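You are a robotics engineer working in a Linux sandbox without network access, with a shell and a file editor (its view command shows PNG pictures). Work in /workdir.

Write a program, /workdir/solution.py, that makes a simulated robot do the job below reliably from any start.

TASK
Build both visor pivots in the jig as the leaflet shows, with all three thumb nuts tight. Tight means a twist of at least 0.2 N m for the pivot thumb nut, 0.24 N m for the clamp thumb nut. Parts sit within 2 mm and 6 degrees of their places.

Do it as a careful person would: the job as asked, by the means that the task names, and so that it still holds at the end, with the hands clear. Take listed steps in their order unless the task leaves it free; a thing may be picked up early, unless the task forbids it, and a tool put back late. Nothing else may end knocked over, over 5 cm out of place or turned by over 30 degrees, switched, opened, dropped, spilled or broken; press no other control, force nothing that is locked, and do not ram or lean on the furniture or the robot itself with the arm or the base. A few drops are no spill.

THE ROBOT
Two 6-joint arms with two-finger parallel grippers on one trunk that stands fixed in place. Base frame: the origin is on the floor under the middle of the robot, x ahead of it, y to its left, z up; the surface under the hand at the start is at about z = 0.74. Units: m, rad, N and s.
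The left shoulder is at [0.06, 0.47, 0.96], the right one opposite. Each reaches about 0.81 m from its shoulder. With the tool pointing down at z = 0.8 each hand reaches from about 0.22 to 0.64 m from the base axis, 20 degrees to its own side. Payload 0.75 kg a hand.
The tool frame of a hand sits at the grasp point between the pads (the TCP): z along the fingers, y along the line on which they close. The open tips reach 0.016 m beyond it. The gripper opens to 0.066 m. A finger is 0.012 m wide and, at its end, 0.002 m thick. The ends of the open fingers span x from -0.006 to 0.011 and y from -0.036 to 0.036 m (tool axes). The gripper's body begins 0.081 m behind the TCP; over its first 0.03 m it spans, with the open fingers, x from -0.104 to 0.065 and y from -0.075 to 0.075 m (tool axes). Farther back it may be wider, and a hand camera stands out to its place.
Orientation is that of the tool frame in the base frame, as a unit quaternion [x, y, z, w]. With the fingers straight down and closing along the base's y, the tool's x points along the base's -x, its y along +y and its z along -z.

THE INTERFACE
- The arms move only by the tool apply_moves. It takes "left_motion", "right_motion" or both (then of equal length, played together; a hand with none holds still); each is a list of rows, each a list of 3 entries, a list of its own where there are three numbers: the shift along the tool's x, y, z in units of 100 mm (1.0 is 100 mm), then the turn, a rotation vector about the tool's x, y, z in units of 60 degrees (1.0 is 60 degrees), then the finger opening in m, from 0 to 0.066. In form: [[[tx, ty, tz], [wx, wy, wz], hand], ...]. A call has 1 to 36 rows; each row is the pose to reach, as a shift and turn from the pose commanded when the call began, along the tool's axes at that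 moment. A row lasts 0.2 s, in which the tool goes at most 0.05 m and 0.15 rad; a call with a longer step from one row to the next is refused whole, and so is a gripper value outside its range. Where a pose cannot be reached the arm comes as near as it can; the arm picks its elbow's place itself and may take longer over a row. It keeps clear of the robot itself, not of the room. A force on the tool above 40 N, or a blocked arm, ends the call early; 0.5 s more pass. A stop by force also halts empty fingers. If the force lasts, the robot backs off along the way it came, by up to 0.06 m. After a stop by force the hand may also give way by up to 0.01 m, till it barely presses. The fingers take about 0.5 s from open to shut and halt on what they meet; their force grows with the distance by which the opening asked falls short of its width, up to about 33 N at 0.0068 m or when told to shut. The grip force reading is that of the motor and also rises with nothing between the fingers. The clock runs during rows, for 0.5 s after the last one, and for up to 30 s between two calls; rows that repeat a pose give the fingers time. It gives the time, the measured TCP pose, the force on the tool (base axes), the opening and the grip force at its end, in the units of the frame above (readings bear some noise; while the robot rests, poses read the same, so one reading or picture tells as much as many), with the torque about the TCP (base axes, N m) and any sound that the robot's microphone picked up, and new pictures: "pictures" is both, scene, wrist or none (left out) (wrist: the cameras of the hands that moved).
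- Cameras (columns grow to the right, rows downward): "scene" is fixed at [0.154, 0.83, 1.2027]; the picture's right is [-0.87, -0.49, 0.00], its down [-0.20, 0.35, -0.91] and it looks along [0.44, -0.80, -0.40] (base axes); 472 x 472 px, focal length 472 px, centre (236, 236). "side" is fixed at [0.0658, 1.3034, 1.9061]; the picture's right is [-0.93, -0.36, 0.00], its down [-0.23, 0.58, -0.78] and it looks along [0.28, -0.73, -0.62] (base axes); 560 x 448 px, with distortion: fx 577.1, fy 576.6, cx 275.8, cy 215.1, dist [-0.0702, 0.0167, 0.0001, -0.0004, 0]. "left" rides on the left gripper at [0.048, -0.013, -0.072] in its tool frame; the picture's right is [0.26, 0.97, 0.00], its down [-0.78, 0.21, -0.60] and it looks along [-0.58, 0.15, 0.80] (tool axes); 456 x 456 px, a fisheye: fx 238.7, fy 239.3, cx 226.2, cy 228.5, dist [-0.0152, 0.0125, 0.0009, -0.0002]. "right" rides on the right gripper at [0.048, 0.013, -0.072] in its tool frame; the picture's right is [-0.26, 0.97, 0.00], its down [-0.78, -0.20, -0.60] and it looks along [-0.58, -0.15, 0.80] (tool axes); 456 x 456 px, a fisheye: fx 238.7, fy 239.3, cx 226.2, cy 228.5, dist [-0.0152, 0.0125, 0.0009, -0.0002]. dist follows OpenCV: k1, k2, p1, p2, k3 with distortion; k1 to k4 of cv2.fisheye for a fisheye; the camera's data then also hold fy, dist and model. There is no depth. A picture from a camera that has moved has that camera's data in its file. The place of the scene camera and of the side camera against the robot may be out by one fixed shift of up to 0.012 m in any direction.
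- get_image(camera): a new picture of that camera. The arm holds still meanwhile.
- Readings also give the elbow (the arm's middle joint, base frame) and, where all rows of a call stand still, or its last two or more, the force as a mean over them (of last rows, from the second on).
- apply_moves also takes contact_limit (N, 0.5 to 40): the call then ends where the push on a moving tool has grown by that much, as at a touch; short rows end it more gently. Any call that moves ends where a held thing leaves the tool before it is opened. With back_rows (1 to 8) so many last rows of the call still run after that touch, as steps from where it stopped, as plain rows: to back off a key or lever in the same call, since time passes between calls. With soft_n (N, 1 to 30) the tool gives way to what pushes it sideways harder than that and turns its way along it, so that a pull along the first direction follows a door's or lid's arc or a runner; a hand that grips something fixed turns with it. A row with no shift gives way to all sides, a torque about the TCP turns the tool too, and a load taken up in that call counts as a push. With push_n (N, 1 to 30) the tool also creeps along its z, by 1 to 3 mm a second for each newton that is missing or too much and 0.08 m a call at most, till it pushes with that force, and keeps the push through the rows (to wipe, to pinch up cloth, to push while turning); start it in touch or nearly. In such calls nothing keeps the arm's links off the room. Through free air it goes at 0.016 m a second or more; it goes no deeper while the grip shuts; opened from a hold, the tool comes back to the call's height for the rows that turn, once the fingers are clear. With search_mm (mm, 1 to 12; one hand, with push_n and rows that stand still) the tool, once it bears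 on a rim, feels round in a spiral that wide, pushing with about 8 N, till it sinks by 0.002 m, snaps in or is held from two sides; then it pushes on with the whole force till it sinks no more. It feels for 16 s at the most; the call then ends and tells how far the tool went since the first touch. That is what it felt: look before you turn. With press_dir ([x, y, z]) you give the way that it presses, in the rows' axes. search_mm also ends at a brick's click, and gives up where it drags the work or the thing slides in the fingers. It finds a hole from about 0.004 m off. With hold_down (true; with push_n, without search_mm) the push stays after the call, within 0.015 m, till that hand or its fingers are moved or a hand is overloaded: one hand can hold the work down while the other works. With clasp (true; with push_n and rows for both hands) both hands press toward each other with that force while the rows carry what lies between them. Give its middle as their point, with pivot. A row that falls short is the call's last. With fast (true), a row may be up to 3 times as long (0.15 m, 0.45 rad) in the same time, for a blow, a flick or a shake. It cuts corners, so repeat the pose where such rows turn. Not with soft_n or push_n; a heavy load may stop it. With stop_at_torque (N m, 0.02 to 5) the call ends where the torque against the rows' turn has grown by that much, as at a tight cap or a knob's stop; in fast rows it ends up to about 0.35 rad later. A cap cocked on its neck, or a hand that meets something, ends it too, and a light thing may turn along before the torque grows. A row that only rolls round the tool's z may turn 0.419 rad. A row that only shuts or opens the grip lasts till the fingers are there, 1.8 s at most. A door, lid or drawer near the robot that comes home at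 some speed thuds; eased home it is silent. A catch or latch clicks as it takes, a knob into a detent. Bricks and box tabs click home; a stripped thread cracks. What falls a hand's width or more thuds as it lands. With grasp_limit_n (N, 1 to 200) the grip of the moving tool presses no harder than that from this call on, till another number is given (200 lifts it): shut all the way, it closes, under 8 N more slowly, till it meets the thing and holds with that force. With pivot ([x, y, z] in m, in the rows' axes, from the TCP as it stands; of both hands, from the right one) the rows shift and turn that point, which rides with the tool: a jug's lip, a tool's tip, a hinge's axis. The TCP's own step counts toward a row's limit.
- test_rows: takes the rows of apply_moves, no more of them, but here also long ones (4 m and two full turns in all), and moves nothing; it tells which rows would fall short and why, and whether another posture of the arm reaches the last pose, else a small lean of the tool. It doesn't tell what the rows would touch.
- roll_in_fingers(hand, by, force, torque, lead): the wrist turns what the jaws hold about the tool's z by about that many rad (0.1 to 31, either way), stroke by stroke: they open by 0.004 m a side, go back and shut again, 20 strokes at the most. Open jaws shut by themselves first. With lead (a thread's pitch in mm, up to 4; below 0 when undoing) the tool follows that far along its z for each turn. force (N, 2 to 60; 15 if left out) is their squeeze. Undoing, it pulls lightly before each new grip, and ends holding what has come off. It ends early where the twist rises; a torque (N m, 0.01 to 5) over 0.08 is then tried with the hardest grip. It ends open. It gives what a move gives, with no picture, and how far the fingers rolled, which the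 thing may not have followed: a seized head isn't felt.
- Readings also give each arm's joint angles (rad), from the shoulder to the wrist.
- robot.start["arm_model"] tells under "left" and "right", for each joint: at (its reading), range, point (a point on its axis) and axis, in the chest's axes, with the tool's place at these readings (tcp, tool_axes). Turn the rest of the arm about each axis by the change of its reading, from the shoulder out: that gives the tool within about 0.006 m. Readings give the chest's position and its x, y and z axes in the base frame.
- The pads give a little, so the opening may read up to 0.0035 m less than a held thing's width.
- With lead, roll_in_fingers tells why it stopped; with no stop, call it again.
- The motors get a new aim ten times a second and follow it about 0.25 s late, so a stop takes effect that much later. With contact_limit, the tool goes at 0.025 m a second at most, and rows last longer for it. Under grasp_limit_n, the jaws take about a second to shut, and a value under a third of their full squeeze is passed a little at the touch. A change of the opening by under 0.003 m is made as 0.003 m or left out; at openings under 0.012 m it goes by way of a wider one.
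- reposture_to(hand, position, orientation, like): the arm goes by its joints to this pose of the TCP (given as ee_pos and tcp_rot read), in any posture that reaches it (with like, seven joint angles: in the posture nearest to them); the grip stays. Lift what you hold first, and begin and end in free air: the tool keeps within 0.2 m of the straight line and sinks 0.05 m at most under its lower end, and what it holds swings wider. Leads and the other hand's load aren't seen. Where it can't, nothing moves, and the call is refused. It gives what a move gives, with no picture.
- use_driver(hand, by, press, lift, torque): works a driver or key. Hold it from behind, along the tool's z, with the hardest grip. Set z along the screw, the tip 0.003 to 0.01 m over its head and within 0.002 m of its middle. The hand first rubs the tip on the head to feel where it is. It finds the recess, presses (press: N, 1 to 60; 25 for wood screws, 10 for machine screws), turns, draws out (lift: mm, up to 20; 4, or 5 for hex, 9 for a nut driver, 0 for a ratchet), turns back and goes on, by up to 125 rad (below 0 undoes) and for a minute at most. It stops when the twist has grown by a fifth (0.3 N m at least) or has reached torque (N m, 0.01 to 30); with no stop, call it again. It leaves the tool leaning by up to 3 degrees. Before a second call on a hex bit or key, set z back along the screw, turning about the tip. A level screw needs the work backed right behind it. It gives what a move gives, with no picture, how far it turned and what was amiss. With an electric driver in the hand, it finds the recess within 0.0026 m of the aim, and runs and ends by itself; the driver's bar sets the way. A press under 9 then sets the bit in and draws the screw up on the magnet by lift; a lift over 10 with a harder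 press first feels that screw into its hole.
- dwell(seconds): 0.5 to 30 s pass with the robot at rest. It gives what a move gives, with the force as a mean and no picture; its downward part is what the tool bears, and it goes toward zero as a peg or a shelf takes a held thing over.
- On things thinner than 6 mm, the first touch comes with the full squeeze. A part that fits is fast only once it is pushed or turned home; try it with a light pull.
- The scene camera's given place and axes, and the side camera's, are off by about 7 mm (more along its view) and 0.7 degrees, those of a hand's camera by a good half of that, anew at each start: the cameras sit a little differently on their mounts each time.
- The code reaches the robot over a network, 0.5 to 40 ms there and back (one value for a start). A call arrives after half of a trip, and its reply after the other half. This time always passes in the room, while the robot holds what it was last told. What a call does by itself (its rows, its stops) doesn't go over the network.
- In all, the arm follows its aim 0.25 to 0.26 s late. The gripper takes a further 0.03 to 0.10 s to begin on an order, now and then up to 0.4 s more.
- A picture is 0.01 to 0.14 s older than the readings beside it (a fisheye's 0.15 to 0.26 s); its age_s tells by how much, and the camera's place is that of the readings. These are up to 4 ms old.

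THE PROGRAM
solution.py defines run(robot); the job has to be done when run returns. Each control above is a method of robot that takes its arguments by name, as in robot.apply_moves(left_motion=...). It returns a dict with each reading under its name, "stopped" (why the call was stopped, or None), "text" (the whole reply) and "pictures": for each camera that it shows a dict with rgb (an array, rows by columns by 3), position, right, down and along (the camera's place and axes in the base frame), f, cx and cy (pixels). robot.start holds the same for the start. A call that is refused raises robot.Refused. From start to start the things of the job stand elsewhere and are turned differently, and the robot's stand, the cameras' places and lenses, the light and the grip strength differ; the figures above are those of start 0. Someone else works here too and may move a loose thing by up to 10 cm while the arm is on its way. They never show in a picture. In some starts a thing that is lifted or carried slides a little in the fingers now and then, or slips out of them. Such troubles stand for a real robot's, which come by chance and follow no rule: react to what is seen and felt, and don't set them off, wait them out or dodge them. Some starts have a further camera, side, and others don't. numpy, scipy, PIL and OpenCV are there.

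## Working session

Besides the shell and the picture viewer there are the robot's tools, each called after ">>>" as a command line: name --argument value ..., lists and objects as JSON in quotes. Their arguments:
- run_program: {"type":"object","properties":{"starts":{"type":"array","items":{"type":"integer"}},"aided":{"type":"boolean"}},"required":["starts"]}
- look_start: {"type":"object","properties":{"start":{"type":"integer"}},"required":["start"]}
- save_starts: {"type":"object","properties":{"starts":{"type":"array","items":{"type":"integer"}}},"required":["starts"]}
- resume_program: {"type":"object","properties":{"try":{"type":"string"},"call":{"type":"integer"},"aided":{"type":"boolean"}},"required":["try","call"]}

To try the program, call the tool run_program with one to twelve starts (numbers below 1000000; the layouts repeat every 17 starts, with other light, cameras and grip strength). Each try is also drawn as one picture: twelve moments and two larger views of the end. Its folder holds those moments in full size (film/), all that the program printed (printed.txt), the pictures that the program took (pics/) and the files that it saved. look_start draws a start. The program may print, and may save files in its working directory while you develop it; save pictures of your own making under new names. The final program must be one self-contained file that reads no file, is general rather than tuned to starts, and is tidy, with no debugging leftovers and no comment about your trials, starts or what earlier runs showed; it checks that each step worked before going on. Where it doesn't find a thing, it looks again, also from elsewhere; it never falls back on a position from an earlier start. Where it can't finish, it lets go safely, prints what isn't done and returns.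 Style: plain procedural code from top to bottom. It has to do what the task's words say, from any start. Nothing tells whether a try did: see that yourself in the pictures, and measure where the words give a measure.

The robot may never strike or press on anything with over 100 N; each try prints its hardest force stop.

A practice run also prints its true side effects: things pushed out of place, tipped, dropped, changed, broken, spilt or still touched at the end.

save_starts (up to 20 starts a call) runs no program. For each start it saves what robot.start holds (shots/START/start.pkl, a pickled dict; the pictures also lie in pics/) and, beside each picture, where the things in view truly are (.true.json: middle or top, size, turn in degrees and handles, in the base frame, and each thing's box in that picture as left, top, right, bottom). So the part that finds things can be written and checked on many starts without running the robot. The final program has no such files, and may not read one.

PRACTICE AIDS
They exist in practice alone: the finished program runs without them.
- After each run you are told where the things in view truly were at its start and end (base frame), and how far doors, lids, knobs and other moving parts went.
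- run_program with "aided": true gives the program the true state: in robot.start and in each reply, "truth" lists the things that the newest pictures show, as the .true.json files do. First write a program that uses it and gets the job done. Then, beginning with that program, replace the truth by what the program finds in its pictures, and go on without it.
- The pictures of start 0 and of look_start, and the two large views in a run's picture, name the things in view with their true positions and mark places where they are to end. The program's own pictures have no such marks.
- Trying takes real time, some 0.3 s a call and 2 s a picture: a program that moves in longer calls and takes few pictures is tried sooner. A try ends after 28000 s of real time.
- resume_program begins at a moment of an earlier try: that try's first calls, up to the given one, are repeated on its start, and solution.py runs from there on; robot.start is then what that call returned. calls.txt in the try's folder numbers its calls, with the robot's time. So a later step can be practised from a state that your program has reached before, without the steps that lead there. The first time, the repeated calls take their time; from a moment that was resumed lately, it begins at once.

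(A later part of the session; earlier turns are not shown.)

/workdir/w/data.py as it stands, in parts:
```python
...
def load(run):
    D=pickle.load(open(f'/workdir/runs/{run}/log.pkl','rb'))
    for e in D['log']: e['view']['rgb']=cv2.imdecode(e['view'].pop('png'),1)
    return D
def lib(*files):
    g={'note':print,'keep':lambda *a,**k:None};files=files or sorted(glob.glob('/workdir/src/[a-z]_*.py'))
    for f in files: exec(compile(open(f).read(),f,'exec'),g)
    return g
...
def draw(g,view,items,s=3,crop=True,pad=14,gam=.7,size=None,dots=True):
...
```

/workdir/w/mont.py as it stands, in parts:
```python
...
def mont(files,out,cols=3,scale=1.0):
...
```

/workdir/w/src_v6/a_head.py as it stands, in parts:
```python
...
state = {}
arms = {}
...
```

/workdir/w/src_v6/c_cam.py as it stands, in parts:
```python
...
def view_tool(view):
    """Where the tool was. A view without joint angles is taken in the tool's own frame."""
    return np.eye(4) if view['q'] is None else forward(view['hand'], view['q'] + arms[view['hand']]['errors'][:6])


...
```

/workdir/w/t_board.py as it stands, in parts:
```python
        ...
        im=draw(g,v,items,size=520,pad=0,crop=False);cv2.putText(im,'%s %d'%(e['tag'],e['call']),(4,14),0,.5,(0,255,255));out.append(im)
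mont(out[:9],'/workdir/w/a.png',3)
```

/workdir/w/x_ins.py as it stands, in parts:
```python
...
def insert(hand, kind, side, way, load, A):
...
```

```bash
cd /workdir; export OMP_NUM_THREADS=1 OPENBLAS_NUM_THREADS=1; cat src/c_cam.py
```

```text
# ---------------------------------------------------------------- shapes

def circle(x, y, radius, count=20):
    angles = (np.arange(count) + 0.5) * 2 * np.pi / count
    return np.c_[np.cos(angles), np.sin(angles)] * radius / np.cos(np.pi / count) + [x, y]


def box(x0, x1, y0, y1):
    return np.array([[x1, y1], [x0, y1], [x0, y0], [x1, y0]], float)


def rounded(corners, radius):
    corners, points = np.array(corners, float), []
    for before, corner, after in zip(np.roll(corners, 1, 0), corners, np.roll(corners, -1, 0)):
        a, b = unit(corner - before), unit(after - corner)
        bend = np.arccos(a @ b)
        centre = corner - a * radius * np.tan(bend / 2) + radius * np.array([-a[1], a[0]])
        angles = np.arctan2(-a[0], a[1]) + bend * np.linspace(0, 1, 5)
        points += list(centre + radius * np.c_[np.cos(angles), np.sin(angles)])
    return np.array(points)


def solid(corners):
    """A convex body as its planes: rows (n, d) with n.p + d <= 0 inside."""
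    return np.unique(ConvexHull(corners).equations.round(5), axis=0)


def depth_in(planes, points):
    """How far points lie inside a convex body (below zero: outside)."""
    return -(points @ planes[:, :3].T + planes[:, 3]).max(-1)


def blocked(planes, points, eye):
    """Which of the sight lines from points to the eye pass through a convex body."""
    room = -(points @ planes[:, :3].T + planes[:, 3] + 0.15)
    rate = (eye - points) @ planes[:, :3].T
    t = room / np.where(abs(rate) < 1e-9, 1e-9, rate)
    return np.where(rate < 0, t, 0).max(1).clip(0) < np.where(rate >= 0, t, 1).min(1).clip(None, 1)


def prism(outline, bottom, top, weights=(1, 1, 0.5), tint=(0, 0, 0)):
    """An upright convex body, the weights of its top, upright and bottom edges, and the colour that sets it off."""
    return outline, bottom, top, weights, tint


def shape(prisms, holes=(), spacing=1.5, **facts):
    """A thing made of prisms, with holes (x, y, radius) through the first.

    Each point on its edges is a row: place, tangent, the normals of its two faces, weight, whether it shows only
    on the outline, and tint."""
    corners = [np.r_[np.c_[o, np.full(len(o), z0)], np.c_[o, np.full(len(o), z1)]] for o, z0, z1, _, _ in prisms]
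    solids, up, rows = [solid(c) for c in corners], np.array([0, 0, 1.0]), []
    for outline, z0, z1, weights, tint in prisms:
        ring = np.c_[outline, np.zeros(len(outline))]
        sides = np.roll(ring, -1, 0) - ring
        outward = np.cross(unit(sides), up)
        for j, (corner, side) in enumerate(zip(ring, sides)):
            count = max(1, round(norm(side) / spacing))
            for k in (np.arange(count) + 0.5) / count:
                rows.append(np.r_[corner + side * k + up * z1, unit(side), outward[j], up, weights[0], 0, tint])
                rows.append(np.r_[corner + side * k + up * z0, unit(side), outward[j], -up, weights[2], 0, tint])
            for z in np.arange(z0 + 1, z1, spacing):
                rows.append(np.r_[corner + up * z, up, outward[j], outward[j - 1], weights[1],
                                  outward[j] @ outward[j - 1] > 0.75, tint])
    rows = np.array([row for row in rows if row[12] > 0])
    for planes in solids:
        for sign in (0.3, -0.3):
            rows = rows[depth_in(planes, rows[:, :3] + sign * unit(rows[:, 6:9] - rows[:, 9:12])) < 0.15]
    for x, y, radius in holes:
        for rim in circle(0, 0, 1, 14):
            rim = unit(np.r_[rim, 0])
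            for z, face in ((prisms[0][2], up), (prisms[0][1], -up)):
                rows = np.r_[rows, [np.r_[[x, y, z] + rim * radius, np.cross(rim, up), face, face, 1.5, np.zeros(4)]]]
    corners = np.concatenate(corners)
    return dict(facts, solids=solids, edges=rows, corners=corners, hull=solid(corners), height=prisms[0][2],
                middle=(corners.min(0) + corners.max(0)) / 2 * [1, 1, 0] + up * prisms[0][2] / 2,
                size=norm(np.ptp(corners[:, :2], axis=0)) / 2 / (1.414 if facts.get('round') else 1))


def joined(things):
    """One rigid shape made of several (kind, pose, weight)."""
    edges, solids = [], []
    for kind, T, weight in things:
        rows = SHAPES[kind]['edges'].copy()
        rows[:, 12] *= weight
        rows[:, :12] = (rows[:, :12].reshape(-1, 3) @ T[:3, :3].T).reshape(-1, 12)
        rows[:, :3] += T[:3, 3]
        edges.append(rows)
        solids += [planes @ inv(T) for planes in SHAPES[kind]['solids']]
    return dict(edges=np.concatenate(edges), solids=solids)


def post(x, y, radius, bottom, top, weights=(1, 1, 0.5), tint=(0, 0, 0)):
    return prism(circle(x, y, radius, 12), bottom, top, weights, tint)


LIGHT, DARK, BRASS = (1, 1, 1), (-1, -1, -1), (1, 0.5, -1.5)
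RED, ORANGE, YELLOW, TEAL, BLUE = (2, -1, -1), (2, 0, -2), (1, 1, -2), (-2, 1, 1), (-2, 0, 2)
DECK = 19.0            # height of the jig's top
DOWELS = (37, -21, 2.8), (98, 2, 2.3)
PINS = (30, -16, 2.95), (50, -16, 1.9), (32, 2, 1.9), (47, 16, 2.4)
BODY = rounded([(60, 25), (-24, 28), (-24, -28), (60, -25)], 8)
SHAPES = dict(
    jig=shape([prism(box(-130, 130, -49.7, 49.7), 3, DECK, (1, 1, 0.3)), post(0, 0, 3.8, DECK, 43, (0.7, 0.7, 0.3))]
              + [post(x * side, y * side, radius, DECK, DECK + 6, (0.6, 0.6, 0.3), BRASS)
                 for x, y, radius in DOWELS for side in (1, -1)], spacing=3),
    plate=shape([prism(BODY, 0, 8, (1, 1, 1), DARK), prism(rounded(box(-44, -18, -10, 10), 3), 0, 8, tint=DARK),
                 post(0, 0, 6, 8, 17.5, (1, 0, 0), LIGHT), post(0, 0, 3, 17.5, 37, (0.7, 0.6, 0), LIGHT),
                 post(-17, 21, 3.4, 8, 18, (0.2, 0.2, 0), DARK), post(56, 0, 3.4, 8, 18, (0.1, 0.2, 0), DARK),
                 post(56, 0, 2, 18, 24, (0.6, 0.2, 0), LIGHT), prism(box(23, 34.5, 23.5, 25.6), 8, 12, (0, 0, 0))]
                + [post(x, y, radius, 8, 16, (1, 0, 0), LIGHT) for x, y, radius in PINS], spacing=2),
    clamp=shape([prism(circle(0, 0, 15.4, 48), 0, 16, tint=YELLOW)], [(0, 0, 4.5)], round=True),
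    pawl=shape([prism(np.array([(6.7, 5.9), (-20.4, 5.9), (-33.3, 2), (-33.3, -2), (-20.4, -5.9), (6.7, -5.9)]), 0, 9,
                      tint=ORANGE)], [(0, 0, 2.86)], spacing=1.2),
    buffer=shape([prism(circle(0, 0, 6.25, 28), 0, 9, tint=BLUE)], [(0, 0, 2.4)], round=True),
    catch=shape([prism(box(-8, 48, -6, 6), 0, 9, tint=RED), prism(box(36, 48, -6, 6), 9, 16, tint=RED)],
                [(0, 0, 3.2), (20, 0, 2.3)]),
    wheel=shape([prism(circle(0, 0, 17.8, 54), 0, 9)], [(0, 0, 6.35)], round=True),
    cover=shape([prism(BODY, 0, 8, tint=TEAL)], [(0, 0, 3.5), (56, 0, 2.35)], spacing=2),
    nut=shape([prism(circle(0, 0, 12.2, 44), 0, 11)], [(0, 0, 3.4)], round=True),
    board=shape([prism(box(-125, 125, -120, 120), 0, 8)], spacing=5))
SHAPES['board']['hull'] = solid(SHAPES['board']['corners'] * [1.016, 1.016, 1])     # with a margin for the fingers

# One finger, on the side of +y with its pad at y = 0: the blade and its root.
FINGER = [np.array([(x, y, z) for z, xs, ys in levels for x in xs for y in ys]) for levels in (
    [(TIP, (-0.7, 9), (0, 2.5)), (-38, (-20, 20), (5, 26))],
    [(-36, (-19, 20), (4, 28)), (-50, (-24, 29), (5, 42)), (-75, (-45, 20), (5, 60))])]


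def fingertips():
    """The edges of the wide open fingers that stand out against the table."""
    rows, toward = [], np.array([0.5, 0, -0.87])
    for side in (1, -1):
        for a, b, out, count in (((9, 2.5, TIP), (14.3, 13.2, -10), (0.2, 0.2, 0.1), 20),
                                 ((9, 0, TIP), (-0.7, 0, TIP), (0, -0.2, 0), 12),
                                 ((-0.7, 0, TIP), (-9.8, 2.5, -10), (0, -0.2, 0), 20)):
            a, b = (np.add(end, [0, OPEN / 2, 0]) * [1, side, 1] for end in (a, b))
            out = np.multiply(out, [1, side, 1])
            rows += [np.r_[a + (b - a) * k, unit(b - a), out + toward, out - toward, 1, 0, DARK]
                     for k in np.linspace(0.15, 0.9, count)]
    return dict(edges=np.array(rows), solids=[])


SHAPES['fingers'] = fingertips()


# ---------------------------------------------------------------- cameras

def picture_pose(picture):
    T = shift(*1000 * np.array(picture['position']))
    T[:3, :3] = Rotation.from_matrix(np.transpose([picture['right'], picture['down'], picture['along']])).as_matrix()
    return T


def take_view(hand):
    """The picture of this hand in the last reply, with all that is needed to place it."""
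    if state['reply']['stopped'] or hand not in (state['reply'].get('pictures') or ()):
        set_fingers(hand, arms[hand]['opening'], pictures='wrist')
    picture = state['reply']['pictures'][hand]
    lens = picture['f'], picture.get('fy', picture['f']), picture['cx'], picture['cy'], np.array(picture['dist'])
    return dict(hand=hand, rgb=np.array(picture['rgb']), lens=lens, q=read_joints(hand), gap=gap_of(hand))


def look_from(hand, goal):
    travel(hand, goal, rest=1, pictures='wrist')
    return take_view(hand)


def mount(hand, errors=None):
    errors = arms[hand]['errors'] if errors is None else errors
    return shift(*errors[6:9]) @ arms[hand]['mount'] @ turn(*errors[9:])


def view_tool(view):
    """Where the tool was. A view without joint angles is taken in the tool's own frame."""
    return np.eye(4) if view['q'] is None else forward(view['hand'], view['q'] + arms[view['hand']]['errors'][:6])


def camera(view):
    return view_tool(view) @ mount(view['hand'])


def project(view, points):
    """Pixels of points that are given in the camera's frame."""
    fx, fy, cx, cy, k = view['lens']
    r = np.maximum(np.hypot(points[..., 0], points[..., 1]), 1e-9)
    angle = np.arctan2(r, points[..., 2])
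    scale = angle * np.polyval([k[3], k[2], k[1], k[0], 1], np.minimum(angle, 1.4) ** 2) / r
    return np.stack([fx * points[..., 0] * scale + cx, fy * points[..., 1] * scale + cy], -1)


def rays(view, pixels):
    """Directions, in the camera's frame, in which pixels look."""
    fx, fy, cx, cy, k = view['lens']
    xy = (np.asarray(pixels, float) - [cx, cy]) / [fx, fy]
    bent = angle = np.maximum(norm(xy), 1e-9)
    for _ in range(4):
        angle = bent / np.polyval([k[3], k[2], k[1], k[0], 1], angle ** 2)
    return np.concatenate([xy * (np.sin(angle) / bent)[..., None], np.cos(angle)[..., None]], -1)


def prepare(view):
    """Adds to a view which of its pixels see past the hand, and the strength and direction of its edges."""
    if 'free' in view:
        return view
    rows, columns = view['rgb'].shape[:2]
    pixels = np.stack(np.meshgrid(np.arange(0.5, columns, 2), np.arange(0.5, rows, 2)), -1)
    M = mount(view['hand'])
    far = apply(M, 200 * rays(view, pixels.reshape(-1, 2)))
    hidden = (far[:, 2] < M[2, 3] + 35) | (norm(pixels - view['lens'][2:4]).ravel() > 250)
    for side in (1, -1):
        for piece in FINGER:
            hidden |= blocked(solid((piece + [0, view['gap'] / 2, 0]) * [1, side, 1]), far, M[:3, 3])
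    hidden = np.pad(hidden.reshape(pixels.shape[:2])[1:-1, 1:-1], 1, constant_values=True).astype(np.uint8)
    hidden = cv2.resize(hidden, (columns, rows), interpolation=cv2.INTER_NEAREST)
    view['free'] = cv2.dilate(hidden, cv2.getStructuringElement(cv2.MORPH_ELLIPSE, (7, 7))) == 0
    view['sharp'] = cv2.GaussianBlur(view['rgb'].astype(np.float32), (0, 0), 0.6)
    view['grain'] = edge_grain(view['sharp']) * view['free'][..., None]
    return view


def edge_grain(image):
    """For each pixel, (cos, sin) of twice the direction across its edge, as long as the edge is clear (0 to 1)."""
    image = cv2.GaussianBlur(image, (0, 0), 0.7)
    level = cv2.GaussianBlur(image.mean(2), (0, 0), 3)[..., None] + 25
    gx, gy = (cv2.Sobel(image, -1, *d) / 8 / level for d in ((1, 0), (0, 1)))
    grain = np.dstack([(gx * gx - gy * gy).sum(2), (2 * gx * gy).sum(2)])
    return grain / (norm(grain)[..., None] + 0.04 ** 2)


def sample(image, pixels, how=cv2.INTER_LINEAR):
    pixels = pixels.astype(np.float32)
    return cv2.remap(image, pixels[..., 0], pixels[..., 1], how)


def is_free(view, pixels):
    rows, columns = view['free'].shape
    return view['free'][pixels[..., 1].clip(0, rows - 1).astype(int), pixels[..., 0].clip(0, columns - 1).astype(int)]


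# ---------------------------------------------------------------- fitting shapes to pictures

def visible_edges(kind, T, view, others=(), C=None):
    """The rows of a shape's edges that a view shows, each tint turned into the fall in colour across its edge:
    from the thing to what lies behind it, or from a top to the darker wall under it."""
    C = camera(view) if C is None else C
    eye, rows = apply(inv(T), C[:3, 3]), SHAPES[kind]['edges']
    first, second = (((eye - rows[:, :3]) * rows[:, k:k + 3]).sum(1) > 0 for k in (6, 9))
    one, two = ((np.cross(rows[:, 3:6], rows[:, :3] - eye) * rows[:, k:k + 3]).sum(1, keepdims=True) for k in (6, 9))
    fall = np.where((first != second)[:, None], np.sign(one + two) * rows[:, 14:],
                    np.sign(one - two) * (rows[:, 11:12] > 0.9))
    rows = np.c_[rows[:, :14], fall][np.where(rows[:, 13] > 0, first != second, first | second)]
    for other, U in [(kind, T)] * (len(SHAPES[kind]['solids']) > 1) + list(others):
        points, eye = apply(inv(U) @ T, rows[:, :3]), apply(inv(U), C[:3, 3])
        rows = rows[~np.any([blocked(planes, points, eye) for planes in SHAPES[other]['solids']], 0)]
    return rows


def in_picture(rows, view, U):
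    """Pixels of edge points and the directions across their edges; U is the shape's pose to the camera."""
    pixels = project(view, apply(U, rows[:, :3]))
    along = unit(project(view, apply(U, rows[:, :3] + 0.1 * rows[:, 3:6])) - pixels)
    return pixels, np.c_[along[:, 1], -along[:, 0]]


def slide(kind, poses, view, radius, others=(), blur=1.0, level=True):
    """Slides each pose over the picture to where its edges match best: at its own height if level, else by turning
    it about the camera. Gives (score, pose), the best first."""
    grain = cv2.GaussianBlur(prepare(view)['grain'], (0, 0), blur)
    line = np.arange(-radius, radius + 0.1, max(1.0, blur))
    offsets = np.stack(np.meshgrid(line, line), -1).reshape(-1, 2)
    C, found = camera(view), []
    for T in poses:
        rows = visible_edges(kind, T, view, others, C)
        if len(rows) < 8:
            continue
        pixels, n = in_picture(rows, view, inv(C) @ T)
        wanted = np.c_[n[:, 0] ** 2 - n[:, 1] ** 2, 2 * n[:, 0] * n[:, 1]] * rows[:, 12:13]
        scores = np.einsum('pok,pk->o', sample(grain, pixels[:, None] + offsets), wanted) / rows[:, 12].sum()
        middle = np.median(pixels, 0).clip(0, view['free'].shape[::-1])
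        a, b = rays(view, [middle, middle + offsets[scores.argmax()]])
        if level:
            a, b = np.array([a, b]) @ C[:3, :3].T
            drop = apply(T, rows[:, :3])[:, 2].mean() - C[2, 3]
            found.append((scores.max(), shift(*(b / b[2] - a / a[2]) * drop) @ T))
        else:
            found.append((scores.max(), C @ turn(*np.cross(a, b)) @ inv(C) @ T))
    return sorted(found, key=lambda pair: -pair[0])


def find_edges(rows, view, U, reach):
    """For each edge point: its direction across, the pixel of the edge found within reach, and how clear that is."""
    pixels, n = in_picture(rows, view, U)
    line = np.arange(-reach - 1, reach + 1.01, 0.25)
    across = pixels[:, None] + line[:, None] * n[:, None]
    colours = sum(sample(view['sharp'], across + k * n[:, None, ::-1] * [1, -1], cv2.INTER_CUBIC) for k in (-0.6, 0.6))
    rise = (colours[:, 4:] - colours[:, :-4]) / (colours.mean((1, 2), keepdims=True) + 50)
    strength = norm(rise) * np.where((rise * rows[:, None, 14:]).sum(2) > 0, 0.35, 1)
    line, middle = line[3:-3], strength[:, 1:-1]
    merit = np.sqrt(middle) * (middle >= strength[:, 2:]) * (middle >= strength[:, :-2])
    merit = merit * np.exp(-0.5 * (line / reach) ** 2)
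    best, each = merit.argmax(1), np.arange(len(rows))
    a, b, c = (strength[each, best + k] for k in range(3))
    found = pixels + n * (line[best] + 0.25 * (0.5 * (a - c) / np.minimum(a - 2 * b + c, -1e-9)).clip(-1, 1))[:, None]
    free = is_free(view, pixels)
    return n, found, (merit.max(1) > 0) * free * b * b / (b * b + 0.045 ** 2), free


def fit(kind, T, views, spread, others=(), prior=None, reaches=(3, 2, 2, 1.5)):
    """Fits a shape's pose to the edges in views. spread: how far the pose may lie from prior, along its own axes.
    Each view after the first may be shifted a little against it.

    Gives the pose, a score from 0 to 1, the share of its edges in sight, and the information on the pose."""
    prior = T if prior is None else prior
    cameras = [camera(prepare(view)) for view in views]
    shifts = np.zeros((len(views), 3))
    firmness = np.diag(1 / np.square(np.r_[spread, [0.001] * 3, [0.8] * (3 * len(views) - 3)]))
    for reach in reaches:
        matches = []
        for k, (view, C) in enumerate(zip(views, cameras)):
            rows = visible_edges(kind, T, view, others, C)
            if len(rows):
                matches.append((k, view, rows) + find_edges(rows, view, inv(C) @ T @ shift(*shifts[k]), reach))
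        for _ in range(3):
            information, pull, sums = 0 * firmness, np.zeros(len(firmness)), np.full(3, 1e-6)
            for k, view, rows, n, found, clear, free in matches:
                U = inv(cameras[k]) @ T @ shift(*shifts[k])
                pixels = project(view, apply(U, rows[:, :3]))
                miss = ((found - pixels) * n).sum(1)
                G = 100 * ((project(view, apply(U, rows[:, :3] + 0.01 * np.eye(3)[:, None])) - pixels) * n).sum(2).T
                J = np.c_[G, np.cross(rows[:, :3], G), np.kron(np.eye(len(views))[k], G)]
                weight = rows[:, 12] * clear / (1 + (miss / (0.35 * reach)) ** 2) ** 2
                information += J.T @ (J * weight[:, None])
                pull += J.T @ (weight * miss)
                sums += rows[:, 12] @ np.c_[clear * np.exp(-miss ** 2), free, np.ones(len(rows))]
            d = np.linalg.solve(information + firmness, pull - firmness @ np.r_[unstep(inv(prior) @ T), shifts.ravel()])
            T, shifts = T @ step(d[:6]), shifts + d[6:].reshape(-1, 3)
    return dict(pose=T, score=sums[0] / max(sums[1], 15), seen=sums[1] / sums[2], information=information[:6, :6])
```

```bash
cd /workdir; export OMP_NUM_THREADS=1 OPENBLAS_NUM_THREADS=1; sed -n 120,229p src/d_find.py; cat > w/t_all.py <<'E'
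"""t_all.py size pad RUN calls...: like t_crop but all entries of a call"""
import sys,time;sys.path.insert(0,'w')
from data import *
g=lib();G=type('G',(),g);g['note']=lambda *a:None
size=int(sys.argv[1]);pad=int(sys.argv[2]);out=[]
for a in sys.argv[3:]:
    if '_' in a: D=load(a);G.arms.update(D['arms']);G.state.update(D['state']);continue
    raw=a.endswith('r');a=a.rstrip('r')
    for e in [e for e in D['log'] if str(e['call'])==a]:
        v=e['view'];items=[]
        if 'held' in e: items.append((e['kind'],G.view_tool(v)@e['held']))
        if 'pose' in e: items.append((e['kind'],e['pose']))
        im=draw(g,v,items,size=size,pad=pad,crop=bool(items),dots=not raw);cv2.putText(im,'%s %d'%(e['tag'],e['call']),(4,14),0,.5,(0,255,255));out.append(im)
mont(out[:24],'/workdir/w/a.png',max(1,1600//size))
E
python w/t_all.py 390 60 031_start92 1127 1130 1139 1142 1146 1153 1204 1207 1210
```

```text
    maps = cv2.GaussianBlur(from_above(views, points, feature), (0, 0), 1) * zone[..., None]
    for kind, image in zip(list(HUES) + ['plate', 'wheel', 'nut'], np.moveaxis(maps, -1, 0)):
        yaws = [0] if SHAPES[kind].get('round') else np.radians(np.arange(0, 360 if kind == 'plate' else 180, 12))
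        grey = kind in ('wheel', 'nut')
        scores = np.array([image if grey else area_match(kind, image, cell, yaw, 8) for yaw in yaws])
        known = [(other, things['jig'] @ T) for other, T in state['built']] + [(p['kind'], p['pose']) for p in parts]
        for other, T in known:
            if other == kind or grey and other in ('wheel', 'clamp'):
                radius = SHAPES[other]['size'] + (10 if other == kind else 3)
                scores *= norm((points - apply(T, SHAPES[other]['middle']))[..., :2]) > radius
        if state['built'] and kind not in to_fit[:1]:
            scores *= ~on_jig
        for part in state['mistaken']:
            scores *= 1 - 0.4 * (part['kind'] == kind) * (norm((points - middle_of(part))[..., :2]) < 20)
        for _ in range(to_fit.count(kind)):
            k, i, j = np.unravel_index(scores.argmax(), scores.shape)
            note('found', kind, points[i, j], round(float(scores.max()), 2))  #D
            if scores[k, i, j] > 0.1:
                pose = flat(*points[i, j] - [0, 0, 8], yaws[k]) @ shift(*-SHAPES[kind]['middle'][:2])
                parts.append(dict(kind=kind, pose=pose, flat=False))
            scores *= norm(points - points[i, j]) > min(2 * SHAPES[kind]['size'], 50)
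        note('  next', kind, round(float(scores.max()), 2))  #D
    return parts


# ---------------------------------------------------------------- calibration

def find_mount(hand, views):
    """Sets the camera's place on the hand by the fingertips, which stand still in all its views."""
    mean = np.mean([view['rgb'] for view in views], 0).astype(np.float32)
    view = dict(views[0], q=None, sharp=mean, grain=edge_grain(mean), free=np.ones(mean.shape[:2], bool))
    line = range(-16, 17, 4)
    starts = slide('fingers', [shift(x, y, z) for x in line for y in line for z in line], view, 6, blur=2, level=False)[:12]
    result = max((fit('fingers', start, [view], [8, 8, 8, 0.004, 0.004, 0.004], prior=np.eye(4), reaches=(5, 3, 2, 2))
                  for _, start in starts), key=lambda r: r['score'])
    note('mount', hand, unstep(result['pose']) * [1, 1, 1, 1e3, 1e3, 1e3], round(result['score'], 2))  #D
    if result['score'] < 0.6:
        raise Trouble('the %s camera does not show the fingertips' % hand)
    arms[hand]['mount'] = inv(result['pose']) @ arms[hand]['mount']


def sighting(name, view, result):
    """A fitted pose as a measurement between camera and thing, weighted with the arm's own scatter."""
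    U = inv(result['pose']) @ camera(view)
    carry = np.block([[U[:3, :3], np.cross(U[:3, 3], U[:3, :3].T).T], [np.zeros((3, 3)), U[:3, :3]]])
    scatter = carry @ np.diag([0.35] * 3 + [0.0015] * 3) ** 2 @ carry.T
    firmness = result['information'] @ np.linalg.inv(np.eye(6) + scatter @ result['information'])
    values, vectors = np.linalg.eigh((firmness + firmness.T) / 2)
    return dict(name=name, hand=view['hand'], q=view['q'], U=U, weight=(vectors * np.sqrt(values.clip(0))).T)


def adjust(sightings, things):
    """Finds the errors of both arms, and the poses of things that lie flat, that explain all sightings."""
    names = list(things)
    usual = np.tile([0.04] * 6 + [0.5] * 3 + [0.005] * 3, 2)

    def placed(x):
        return {name: things[name] @ flat(d[0], d[1], 0, d[2]) for name, d in zip(names, x[24:].reshape(-1, 3))}

    def misses(x, poses, s):
        errors = x[12 * HANDS.index(s['hand']):][:12]
        C = forward(s['hand'], s['q'] + errors[:6]) @ mount(s['hand'], errors)
        return s['weight'] @ pose_gap(s['U'] @ inv(C) @ poses[s['name']], np.eye(4))

    x = np.r_[arms['left']['errors'], arms['right']['errors'], np.zeros(3 * len(names))]
    scale = np.r_[usual, [50, 50, 0.2] * len(names)]
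    for tolerance in (30, 8, 4, 3):
        trials = [x + 1e-4 * d for d in np.diag(scale)]
        poses, moved = placed(x), [placed(t) for t in trials]
        H, g = np.eye(len(x)), x / scale
        for s in sightings:
            used = np.r_[12 * HANDS.index(s['hand']) + np.arange(12), 24 + 3 * names.index(s['name']) + np.arange(3)]
            r = misses(x, poses, s)
            J = np.transpose([misses(trials[k], moved[k], s) - r for k in used]) / 1e-4
            s['miss'] = norm(r)
            trust = 1 / (1 + (s['miss'] / tolerance) ** 2)
            H[np.ix_(used, used)] += trust * J.T @ J
            g[used] += trust * J.T @ r
        x = x - scale * np.linalg.solve(H, g)
    arms['left']['errors'], arms['right']['errors'] = x[:12], x[12:24]
    things.update(placed(x))


def sight(name, kind, T, view, radius):
    """Looks for a large thing in one view, up to radius pixels from where it is expected."""
    rows = visible_edges(kind, T, prepare(view))
    if is_free(view, in_picture(rows, view, inv(camera(view)) @ T)[0]).mean() < 0.45 \
            or norm(camera(view)[:3, 3] - T[:3, 3]) > 340:
        return []
    starts = [T]
    if radius:
        starts = [T @ turn(z=a) for a in np.array([-1, 0, 1]) * radius / 600]
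        T = slide(kind, starts, view, radius, blur=1 + radius / 18, level=False)[0][1]
        starts = [T @ shift(x, 0, z) for x in (-radius / 3, 0, radius / 3) for z in (-radius / 4, 0, radius / 4)]
        starts = [pose for _, pose in slide(kind, starts, view, 6, blur=2, level=False)[:4]]
    results = [fit(kind, start, [view], [12, 12, 12, 0.05, 0.05, 0.05], reaches=(5, 3, 2, 1.5)[0 if radius else 1:])
               for start in starts]
    result = max(results, key=lambda r: r['score'])
    return [dict(sighting(name, view, result), score=result['score'])] if result['score'] > 0.3 else []


def calibrate(views, things, radii):
    """Learns the arms' and cameras' errors from views of the jig and the boards, and corrects their poses."""
    for radius in radii:
        sightings = [s for view in views for name, T in things.items()
                     for s in sight(name, 'jig' if name == 'jig' else 'board', T, view, radius)]
        adjust(sightings, things)
    note('calibration', len(sightings), np.array([s['miss'] for s in sightings]))  #D
    for hand in HANDS:  #D
        note(hand, arms[hand]['errors'] * np.repeat([1e3, 1e3, 1, 1e3], 3), show(things[hand]))  #D
```

View /workdir/w/a.png

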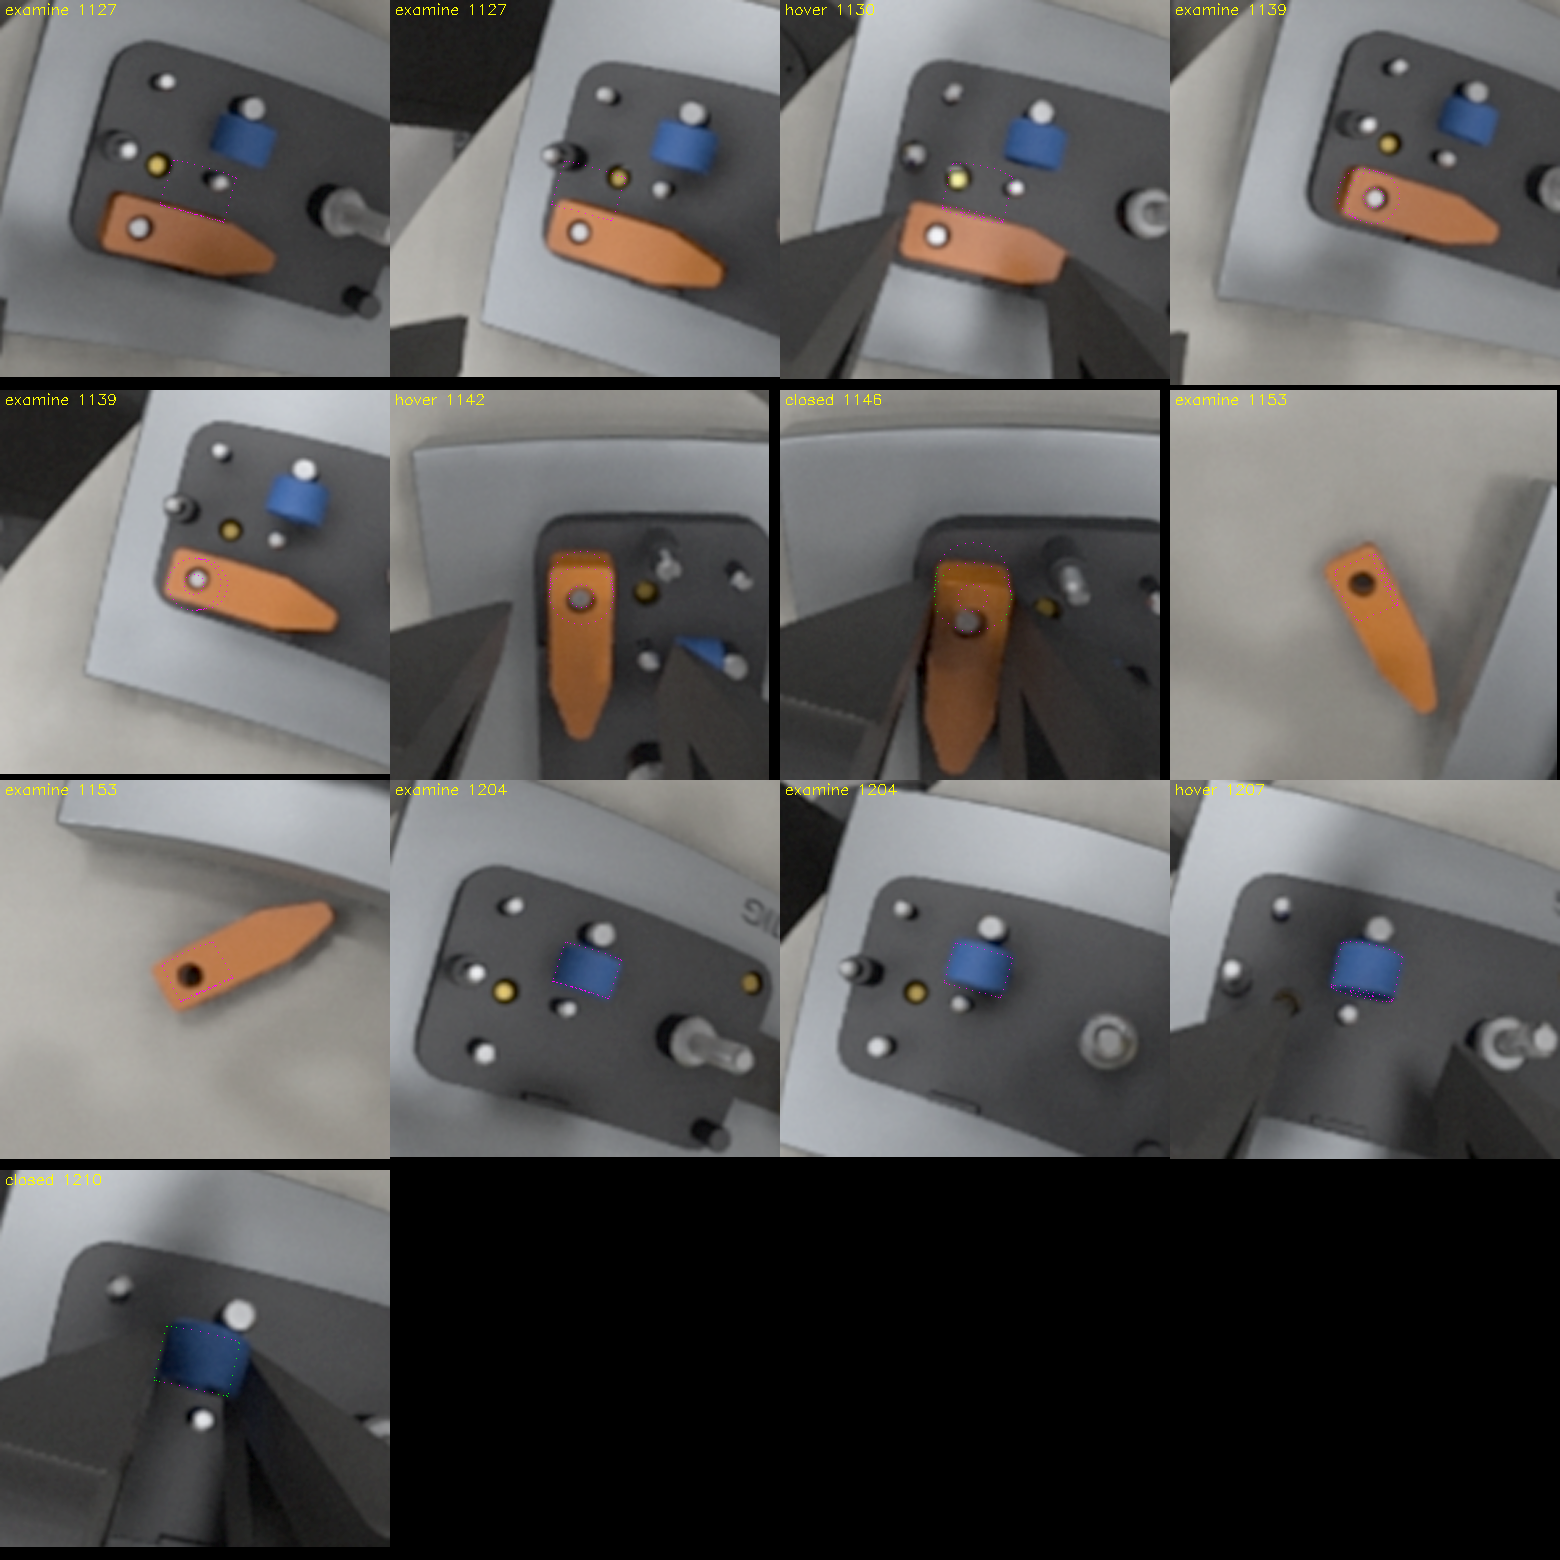

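```bash
cd /workdir; sed -n 1,120p src/d_find.py
```

```text
# ---------------------------------------------------------------- the table from above

BOARDS_APART = 610.0
HUES = dict(catch=31, pawl=63, clamp=85, cover=-147, buffer=-117)      # degrees, as colours_of measures them


def grid_of(cell):
    """The places of the cells of a map of the table: rows along x, columns along y."""
    return np.stack(np.meshgrid(np.arange(150, 740, cell), np.arange(-650, 750, cell), indexing='ij'), -1)


def from_above(views, points, feature):
    """The mean over all views of a feature of the table as it looks from above, the steepest views counting most."""
    total, weight = 0, 0.02
    for view in views:
        C = camera(prepare(view))
        white = np.percentile([other['rgb'][100:300:4, 130:330:4] for other in views if other['hand'] == view['hand']],
                              60, axis=(0, 1, 2))
        pixels = project(view, apply(inv(C), points))
        steep = (((C[2, 3] - points[..., 2]) / norm(points - C[:3, 3]) - 0.45) / 0.45).clip(0, 1)
        seen = (cv2.erode(is_free(view, pixels).astype(np.uint8), np.ones((7, 7))) * steep ** 3)[..., None]
        total = total + feature(sample(view['sharp'], pixels) * np.float32(150 / white)) * seen.astype(np.float32)
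        weight = weight + seen
    return (total / weight).astype(np.float32)


def colours_of(image):
    """Lightness, redness and yellowness against the table."""
    red, green, blue = np.moveaxis(np.log((image + 6) / 156), -1, 0)
    return (red + green + blue) / 3, red - green, (red + green - 2 * blue) * 0.578


def outline_match(kind, grain, cell, yaw=0.0):
    """How well the edges of a shape's top match a grain image from above, for each place of its origin."""
    rows = SHAPES[kind]['edges']
    rows = rows[(rows[:, 11] > 0.5) & (abs(rows[:, 2] - SHAPES[kind]['height']) < 0.1)]
    places, along = (apply(turn(z=yaw), rows[:, k:k + 3]) for k in (0, 3))
    half = int(abs(places[:, :2]).max() / cell) + 2
    kernel = np.zeros((2 * half + 1, 2 * half + 1, 2), np.float32)
    wanted = np.c_[along[:, 0] ** 2 - along[:, 1] ** 2, -2 * along[:, 0] * along[:, 1]]
    np.add.at(kernel, tuple(np.round(places[:, :2] / cell + half).astype(int).T), wanted * rows[:, 12:13])
    return sum(cv2.filter2D(grain[..., k], -1, kernel[..., k], borderType=cv2.BORDER_CONSTANT)
               for k in (0, 1)) / rows[:, 12].sum()


def area_match(kind, image, cell, yaw, rim):
    """By how much an image from above is higher inside a shape than on a rim round it, for each place of its middle."""
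    half = int((SHAPES[kind]['size'] + rim) / cell) + 2
    corners = apply(turn(z=yaw), SHAPES[kind]['corners'] - SHAPES[kind]['middle'])[:, 1::-1] / cell + half
    inside = np.zeros((2 * half + 1,) * 2, np.uint8)
    cv2.fillConvexPoly(inside, cv2.convexHull(np.round(corners * 16).astype(np.int32)), 1, shift=4)
    around = cv2.dilate(inside, np.ones((3, 3)), iterations=round(rim / cell)) - inside
    return cv2.filter2D(image, -1, inside / inside.sum() - around / around.sum(), borderType=cv2.BORDER_CONSTANT)


def fixture_map(views):
    """The table from above: the grain of its edges, and how yellow its pale surfaces are."""
    def feature(image):
        _, red, yellow = colours_of(image)
        return np.dstack([edge_grain(image), (yellow / 0.08).clip(-1, 1) * (np.hypot(red, yellow) < 0.3)])

    points = np.insert(grid_of(2.5), 2, TABLE + 10, axis=-1)
    return cv2.GaussianBlur(from_above(views, points, feature), (0, 0), 1.5)


def best_place(kind, image, yaws, yellower, middle, leeway):
    """The pose, within leeway of middle, in which a board or the jig best matches a fixture map."""
    points = grid_of(2.5)
    scores = np.array([outline_match(kind, image, 2.5, yaw) + yellower * area_match(kind, image[..., 2], 2.5, yaw, 25)
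                       for yaw in yaws])
    k, i, j = np.unravel_index(np.where((abs(points - middle) < leeway).all(-1), scores, -9).argmax(), scores.shape)
    return flat(*points[i, j], TABLE, yaws[k])


def find_boards(image):
    """Rough poses of the two boards in a fixture map: the left one is bluer than the table, the right one yellower.
    Also finds the table's front edge."""
    slants = np.radians(np.arange(-24, 25, 3))
    left = best_place('board', image, slants, -1, (450, 360), (120, 200))
    right = best_place('board', image, slants, 1, left[:2, 3] - (0, BOARDS_APART), 80)
    middle = (left + right)[:2, 3] / 2
    xs, ys = grid_of(2.5)[:, 0, 0], grid_of(2.5)[0, :, 1]
    across = np.percentile(-image[:, abs(ys - middle[1]) < 300, 0], 40, axis=1)
    state['front'] = xs[np.where(abs(middle[0] - xs - 197) < 42, across, -9).argmax()]
    return dict(left=left, right=right)


def find_fixtures(image):
    """Rough poses of the boards and of the jig, which is bluer than the table and stands between them."""
    boards = find_boards(image)
    middle = (boards['left'] + boards['right'])[:2, 3] / 2
    return dict(boards, jig=best_place('jig', image, np.radians(np.arange(0, 180, 3)), -0.7, middle, (190, 170)))


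def find_parts(views):
    """Rough poses of all parts that are still to be fitted: by their colours, and wheels and pivot nuts by their
    rims and dark holes or, where they lean, by edges that run all ways."""
    def feature(image):
        light, red, yellow = colours_of(image)
        vivid, grain = np.hypot(red, yellow), cv2.blur(edge_grain(image), (2, 2))
        maps = [(vivid > 0.45) * (abs(wrap(np.arctan2(yellow, red) - np.radians(hue))) < 0.2) for hue in HUES.values()]
        maps.append(((-light - 0.35) / 0.3).clip(0, 1) * (vivid < 0.35))
        grey = cv2.blur(np.float32((vivid < 0.3) & (light > -1)), (15, 15)) ** 2
        all_ways = (cv2.blur(norm(grain), (21, 21)) - norm(cv2.blur(grain, (21, 21)))) * ~on_jig
        radius = norm(np.mgrid[-14:15, -14:15].T) * cell
        for kind, hole, share in (('wheel', 6.35, 0), ('nut', 3.4, 0.6)):
            inside, disc = radius < hole - 0.5, (radius > hole + 1.5) & (radius < SHAPES[kind]['size'] - 2)
            darker = (cv2.filter2D(light, -1, disc / disc.sum() - inside / inside.sum()) / 0.6).clip(0, 1)
            match = outline_match(kind, grain, cell) + 0.6 * darker
            maps.append((cv2.dilate(match, np.ones((5, 5))) + share * all_ways) * grey)
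        return np.dstack(maps).astype(np.float32)

    cell, things, parts, to_fit = 1.25, state['things'], [], [kind for kind, _ in STEPS[len(state['built']):]]
    x, y = np.moveaxis(grid_of(cell), -1, 0)
    on_jig = (abs(apply(inv(things['jig']), np.dstack([x, y, x * 0]))[..., :2]) < (135, 55)).all(-1)
    points = np.dstack([x, y, TABLE + 12 + 20 * on_jig])
    zone = (abs(x - state['front'] - 195) < 187) & (y < things['left'][1, 3] + 150) & (y > things['right'][1, 3] - 260)
    maps = cv2.GaussianBlur(from_above(views, points, feature), (0, 0), 1) * zone[..., None]
```

```bash
cd /workdir; cat > w/t_home.py <<'E'
import sys,re,glob,collections,numpy as np
R=collections.defaultdict(list)
for p in sys.argv[1:]:
  for f in sorted(glob.glob('/workdir/runs/%s_*/dbg.txt'%p)):
    pend=None
    for l in open(f):
        m=re.search(r"===== \('(\w+)', (\d)\)",l)
        if m: stage=m[1]
        m=re.search(r'peck.*?\] \[(.*?)\].* F \[(.*?)\]',l)
        if m: pk=(float(m[1].split()[2]),float(m[2].split()[2]))
        m=re.search(r'\[(\d+) .*home \[(.*?)\] F \[(.*?)\]',l)
        if m: pend=(f.split('/')[-2][:3]+'/'+f.split('/')[-2][9:]+':'+m[1],float(m[2].split()[2]),float(m[3].split()[2]),pk)
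        m=re.search(r'TRUE (\w+) (\d) \[(.*?)\] (\d+)',l)
        if m and pend and m[1]==stage:
            v=[float(x) for x in m[3].split()];R[stage].append(pend+(np.hypot(v[0],v[1])<3 and abs(v[2])<1.5 and int(m[4])<5,));pend=None
for k,L in R.items():
    if k in('nut','clamp'):continue
    z=np.array([l[1] for l in L if l[4]]);F=np.array([l[2] for l in L if l[4]])
    print(k,len(z),'z',np.percentile(z,[0,10,50,90,100]).round(1),'F',np.percentile(F,[0,10,50,90,100]).round(1),'top',sorted([l[:4] for l in L if l[4]],key=lambda l:-l[1])[:3]);print('   BAD',[l[:4] for l in L if not l[4]])
E
python w/t_home.py 028 031; python w/dbg.py 031_start81 85 264 'found|next|again|risen|poise' | cut -c1-170
```

```text
plate 48 z [-0.1  0.4  0.7  1.4  2.6] F [ 1.9  3.9  6.6  9.8 11.8] top [('031/76:148', 2.6, 2.0, (-3.4, 1.4)), ('031/90:139', 2.1, 1.9, (-3.7, 3.9)), ('031/92:191', 1.6, 4.6, (-4.4, 3.0))]
   BAD []
pawl 43 z [-1.9 -0.4  0.3  0.9  1.8] F [2.3 3.5 5.2 8.1 8.7] top [('031/67:577', 1.8, 3.9, (-4.3, 3.6)), ('031/76:335', 1.5, 4.5, (-4.7, 3.7)), ('031/85:332', 1.3, 5.2, (-6.0, 4.1))]
   BAD [('028/61:344', 1.6, 2.8, (-4.4, 3.0)), ('031/78:484', 0.3, 6.4, (-5.3, 2.4))]
buffer 40 z [-1.7 -0.9 -0.2  0.5  1. ] F [ 2.   3.9  5.6  7.8 12.2] top [('028/75:625', 1.0, 8.3, (-5.4, 1.9)), ('031/85:431', 1.0, 2.9, (-5.0, 1.5)), ('031/74:511', 0.8, 4.9, (-5.6, 2.4))]
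   BAD [('028/65:337', -1.5, 6.2, (-4.8, 2.3)), ('031/92:1099', 4.4, 15.4, (-3.3, 7.1))]
catch 40 z [-1.1 -0.8 -0.2  0.7  1.9] F [ 2.6  3.4  5.6  8.6 10.7] top [('028/70:516', 1.9, 10.7, (-4.5, 0.6)), ('028/61:518', 1.4, 9.9, (-3.7, 3.1)), ('028/70:537', 0.9, 6.1, (-4.0, 2.6))]
   BAD []
wheel 40 z [-1.2 -0.5  0.   1.   3. ] F [2.9 3.9 6.2 8.2 9.5] top [('028/75:776', 3.0, 8.1, (-3.5, 2.9)), ('031/79:1178', 1.7, 7.4, (-3.6, 3.1)), ('031/85:562', 1.5, 8.5, (-4.1, 2.5))]
   BAD []
cover 37 z [0.1 0.4 0.7 1.  1.5] F [ 4.1  5.1  6.6  8.6 10.3] top [('031/79:1323', 1.5, 5.8, (-4.0, 4.7)), ('028/61:681', 1.3, 5.4, (-4.2, 2.5)), ('028/65:627', 1.3, 8.5, (-3.5, 0.9))]
   BAD []
85 placed plate [0 0 0.1 1.3 3.7 1.3] 0.83 {w[0.7 0.3 -1.4 | -1 1 -1] .78}
85 TRUE plate 0 [1.2 -0.4 0 0 0 0] 0
85 214s ===== ('plate', 1)
88 222s examine plate [311.7 -160.4 748 -93.2 0] [748.3 0.6] True 0.77
88 222s lay aside right plate grip [17.5 0 18.8 0 0] to [317 -37.2 759.8 0 0]
92 take right plate [0.8 -0.2 0.1 -0.5 -0.7 -5.8] 0.69
93 arrive [-1.1 0 0.6] Fz 3.9
101 254s examine plate [298.8 -36.8 740 0 0] [740 0.3] True 0.77 {i[-0.5 -0.2 1.1 | 0 -2 -0] .79}
105 take left plate [0 0.6 0 -0.1 -0.5 -1.4] 0.4
109 277s examine plate [298.7 -37 740 -0.1 0] [739.5 0.4] True 0.76
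113 take left plate [0.4 1.5 0 -0.1 -0.8 -9.3] 0.4
117 300s examine plate [298.6 -37.2 740 -0.1 0] [739.2 0.4] True 0.75
121 take left plate [0.5 0.9 0 -0.1 -0.7 0.2] 0.41
125 323s examine plate [298.6 -37.2 740 -0.1 0] [739.3 0.5] True 0.76
129 take left plate [0.4 1.1 0 -0.1 -0.7 -1.4] 0.41
133 346s examine plate [297.8 -38.4 740 -0.1 0] [738.1 0.4] True 0.76
137 take left plate [-0.1 2.4 0 -0.4 -0.1 -3.1] 0.38
137 356s MISHAP the plate cannot be taken
160 jig at [387.5 132.5 740 157.1 0]
160 board left [382.5 407.5 740 0 0] [384 406.6 740 0.1 0] {w[2.8 2.7 -0.2 | 2 5 3] .84}
160 board right [380 -225 740 -6 0] [381.2 -225.2 740 -5.4 0]
160 402s ===== ('plate', 1)
163 placed plate [0 -0.1 0.4 -5.2 3.8 5.8] 0.11 {w .71}
166 431s examine plate [298.4 -36.8 740 0 0] [740.3 0.4] True 0.76
170 take left plate [0.2 0.6 0 -0.2 -0.3 -4.1] 0.36
174 454s examine plate [298.7 -37.3 740 -0.1 0] [739.5 0.5] True 0.76
178 take left plate [0.6 1.1 0 -0.1 -0.5 -0.6] 0.39
182 477s examine plate [298.9 -37 740 -0.1 0] [739.8 0.5] True 0.77
186 take left plate [-0.3 1 0 -0.2 -0.6 -4.1] 0.37
190 500s examine plate [298.7 -37.3 740 -0.1 0] [739.6 0.5] True 0.77
194 take left plate [0.2 1.9 0 -0.2 -0.8 -9.3] 0.36
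198 523s examine plate [298.6 -37.6 740 -0.2 0] [739.3 0.6] True 0.75
202 take left plate [0.3 1.9 0 -0.3 -0.8 -9.7] 0.37
206 546s examine plate [298.6 -37.4 740 -0.1 0] [739.4 0.4] True 0.76
210 take left plate [0.5 1.1 0 0 -0.5 -1.1] 0.42
210 556s MISHAP the plate cannot be taken
233 jig at [385 130 740 157.5 0]
233 board left [382.5 405 740 0 0] [384 406.6 740 0.1 0] {w[1.9 -0.1 -1.2 | 3 4 -4] .83}
233 board right [382.5 -225 740 -6 0] [381.2 -225.2 740 -5.4 0]
233 602s ===== ('plate', 1)
236 placed plate [-0.1 0.1 -0.2 -0.5 -3.2 -10.1] 0.1 {w .71}
239 630s examine plate [298.5 -36.7 740 0 0] [740.4 0.4] True 0.77
243 take left plate [0.6 0.5 0 0 -0.6 -0.8] 0.42
244 arrive [-1.4 -0.5 -0.1] Fz 3.1
252 hover [-7.1 2.6 16.5 -5.9 -3.8 26.5] {i[0 0.1 0.2 | -6 -24 3] .41} {i[-1 -0.1 1.3 | -2 10 1] .55} {w[-6 -0.6 1.3 | -1 -13 -22] .46}
254 sunk [0 0.2 1.1] Fz 7.5
255 p6.0 aim[0 0] miss[5.2 -1 1.6] tilt[4 10] Fz8.2 {i[-0.8 0.1 1.4 | 5 13 -2] .73} {w[6 0 0.8 | -1 -1 22] .77}
257 sunk [-1.1 -0.5 -2.3] Fz 3.0
259 p6.0 aim[0 0] miss[-1.1 -0.3 -4.5] tilt[1 5] Fz3.4 {i .76} {w .78}
260 home [-1.1 -0.5 1.1 1 4.7 1.6] F [-6.5 5.2 5.6]
264 placed plate [0 0 0 -0.3 -0.8 0.2] 0.83 {w .79}
264 TRUE plate 1 [-0.2 0.2 0 0 0 0] 0
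264 670s ===== ('clamp', 0)
```

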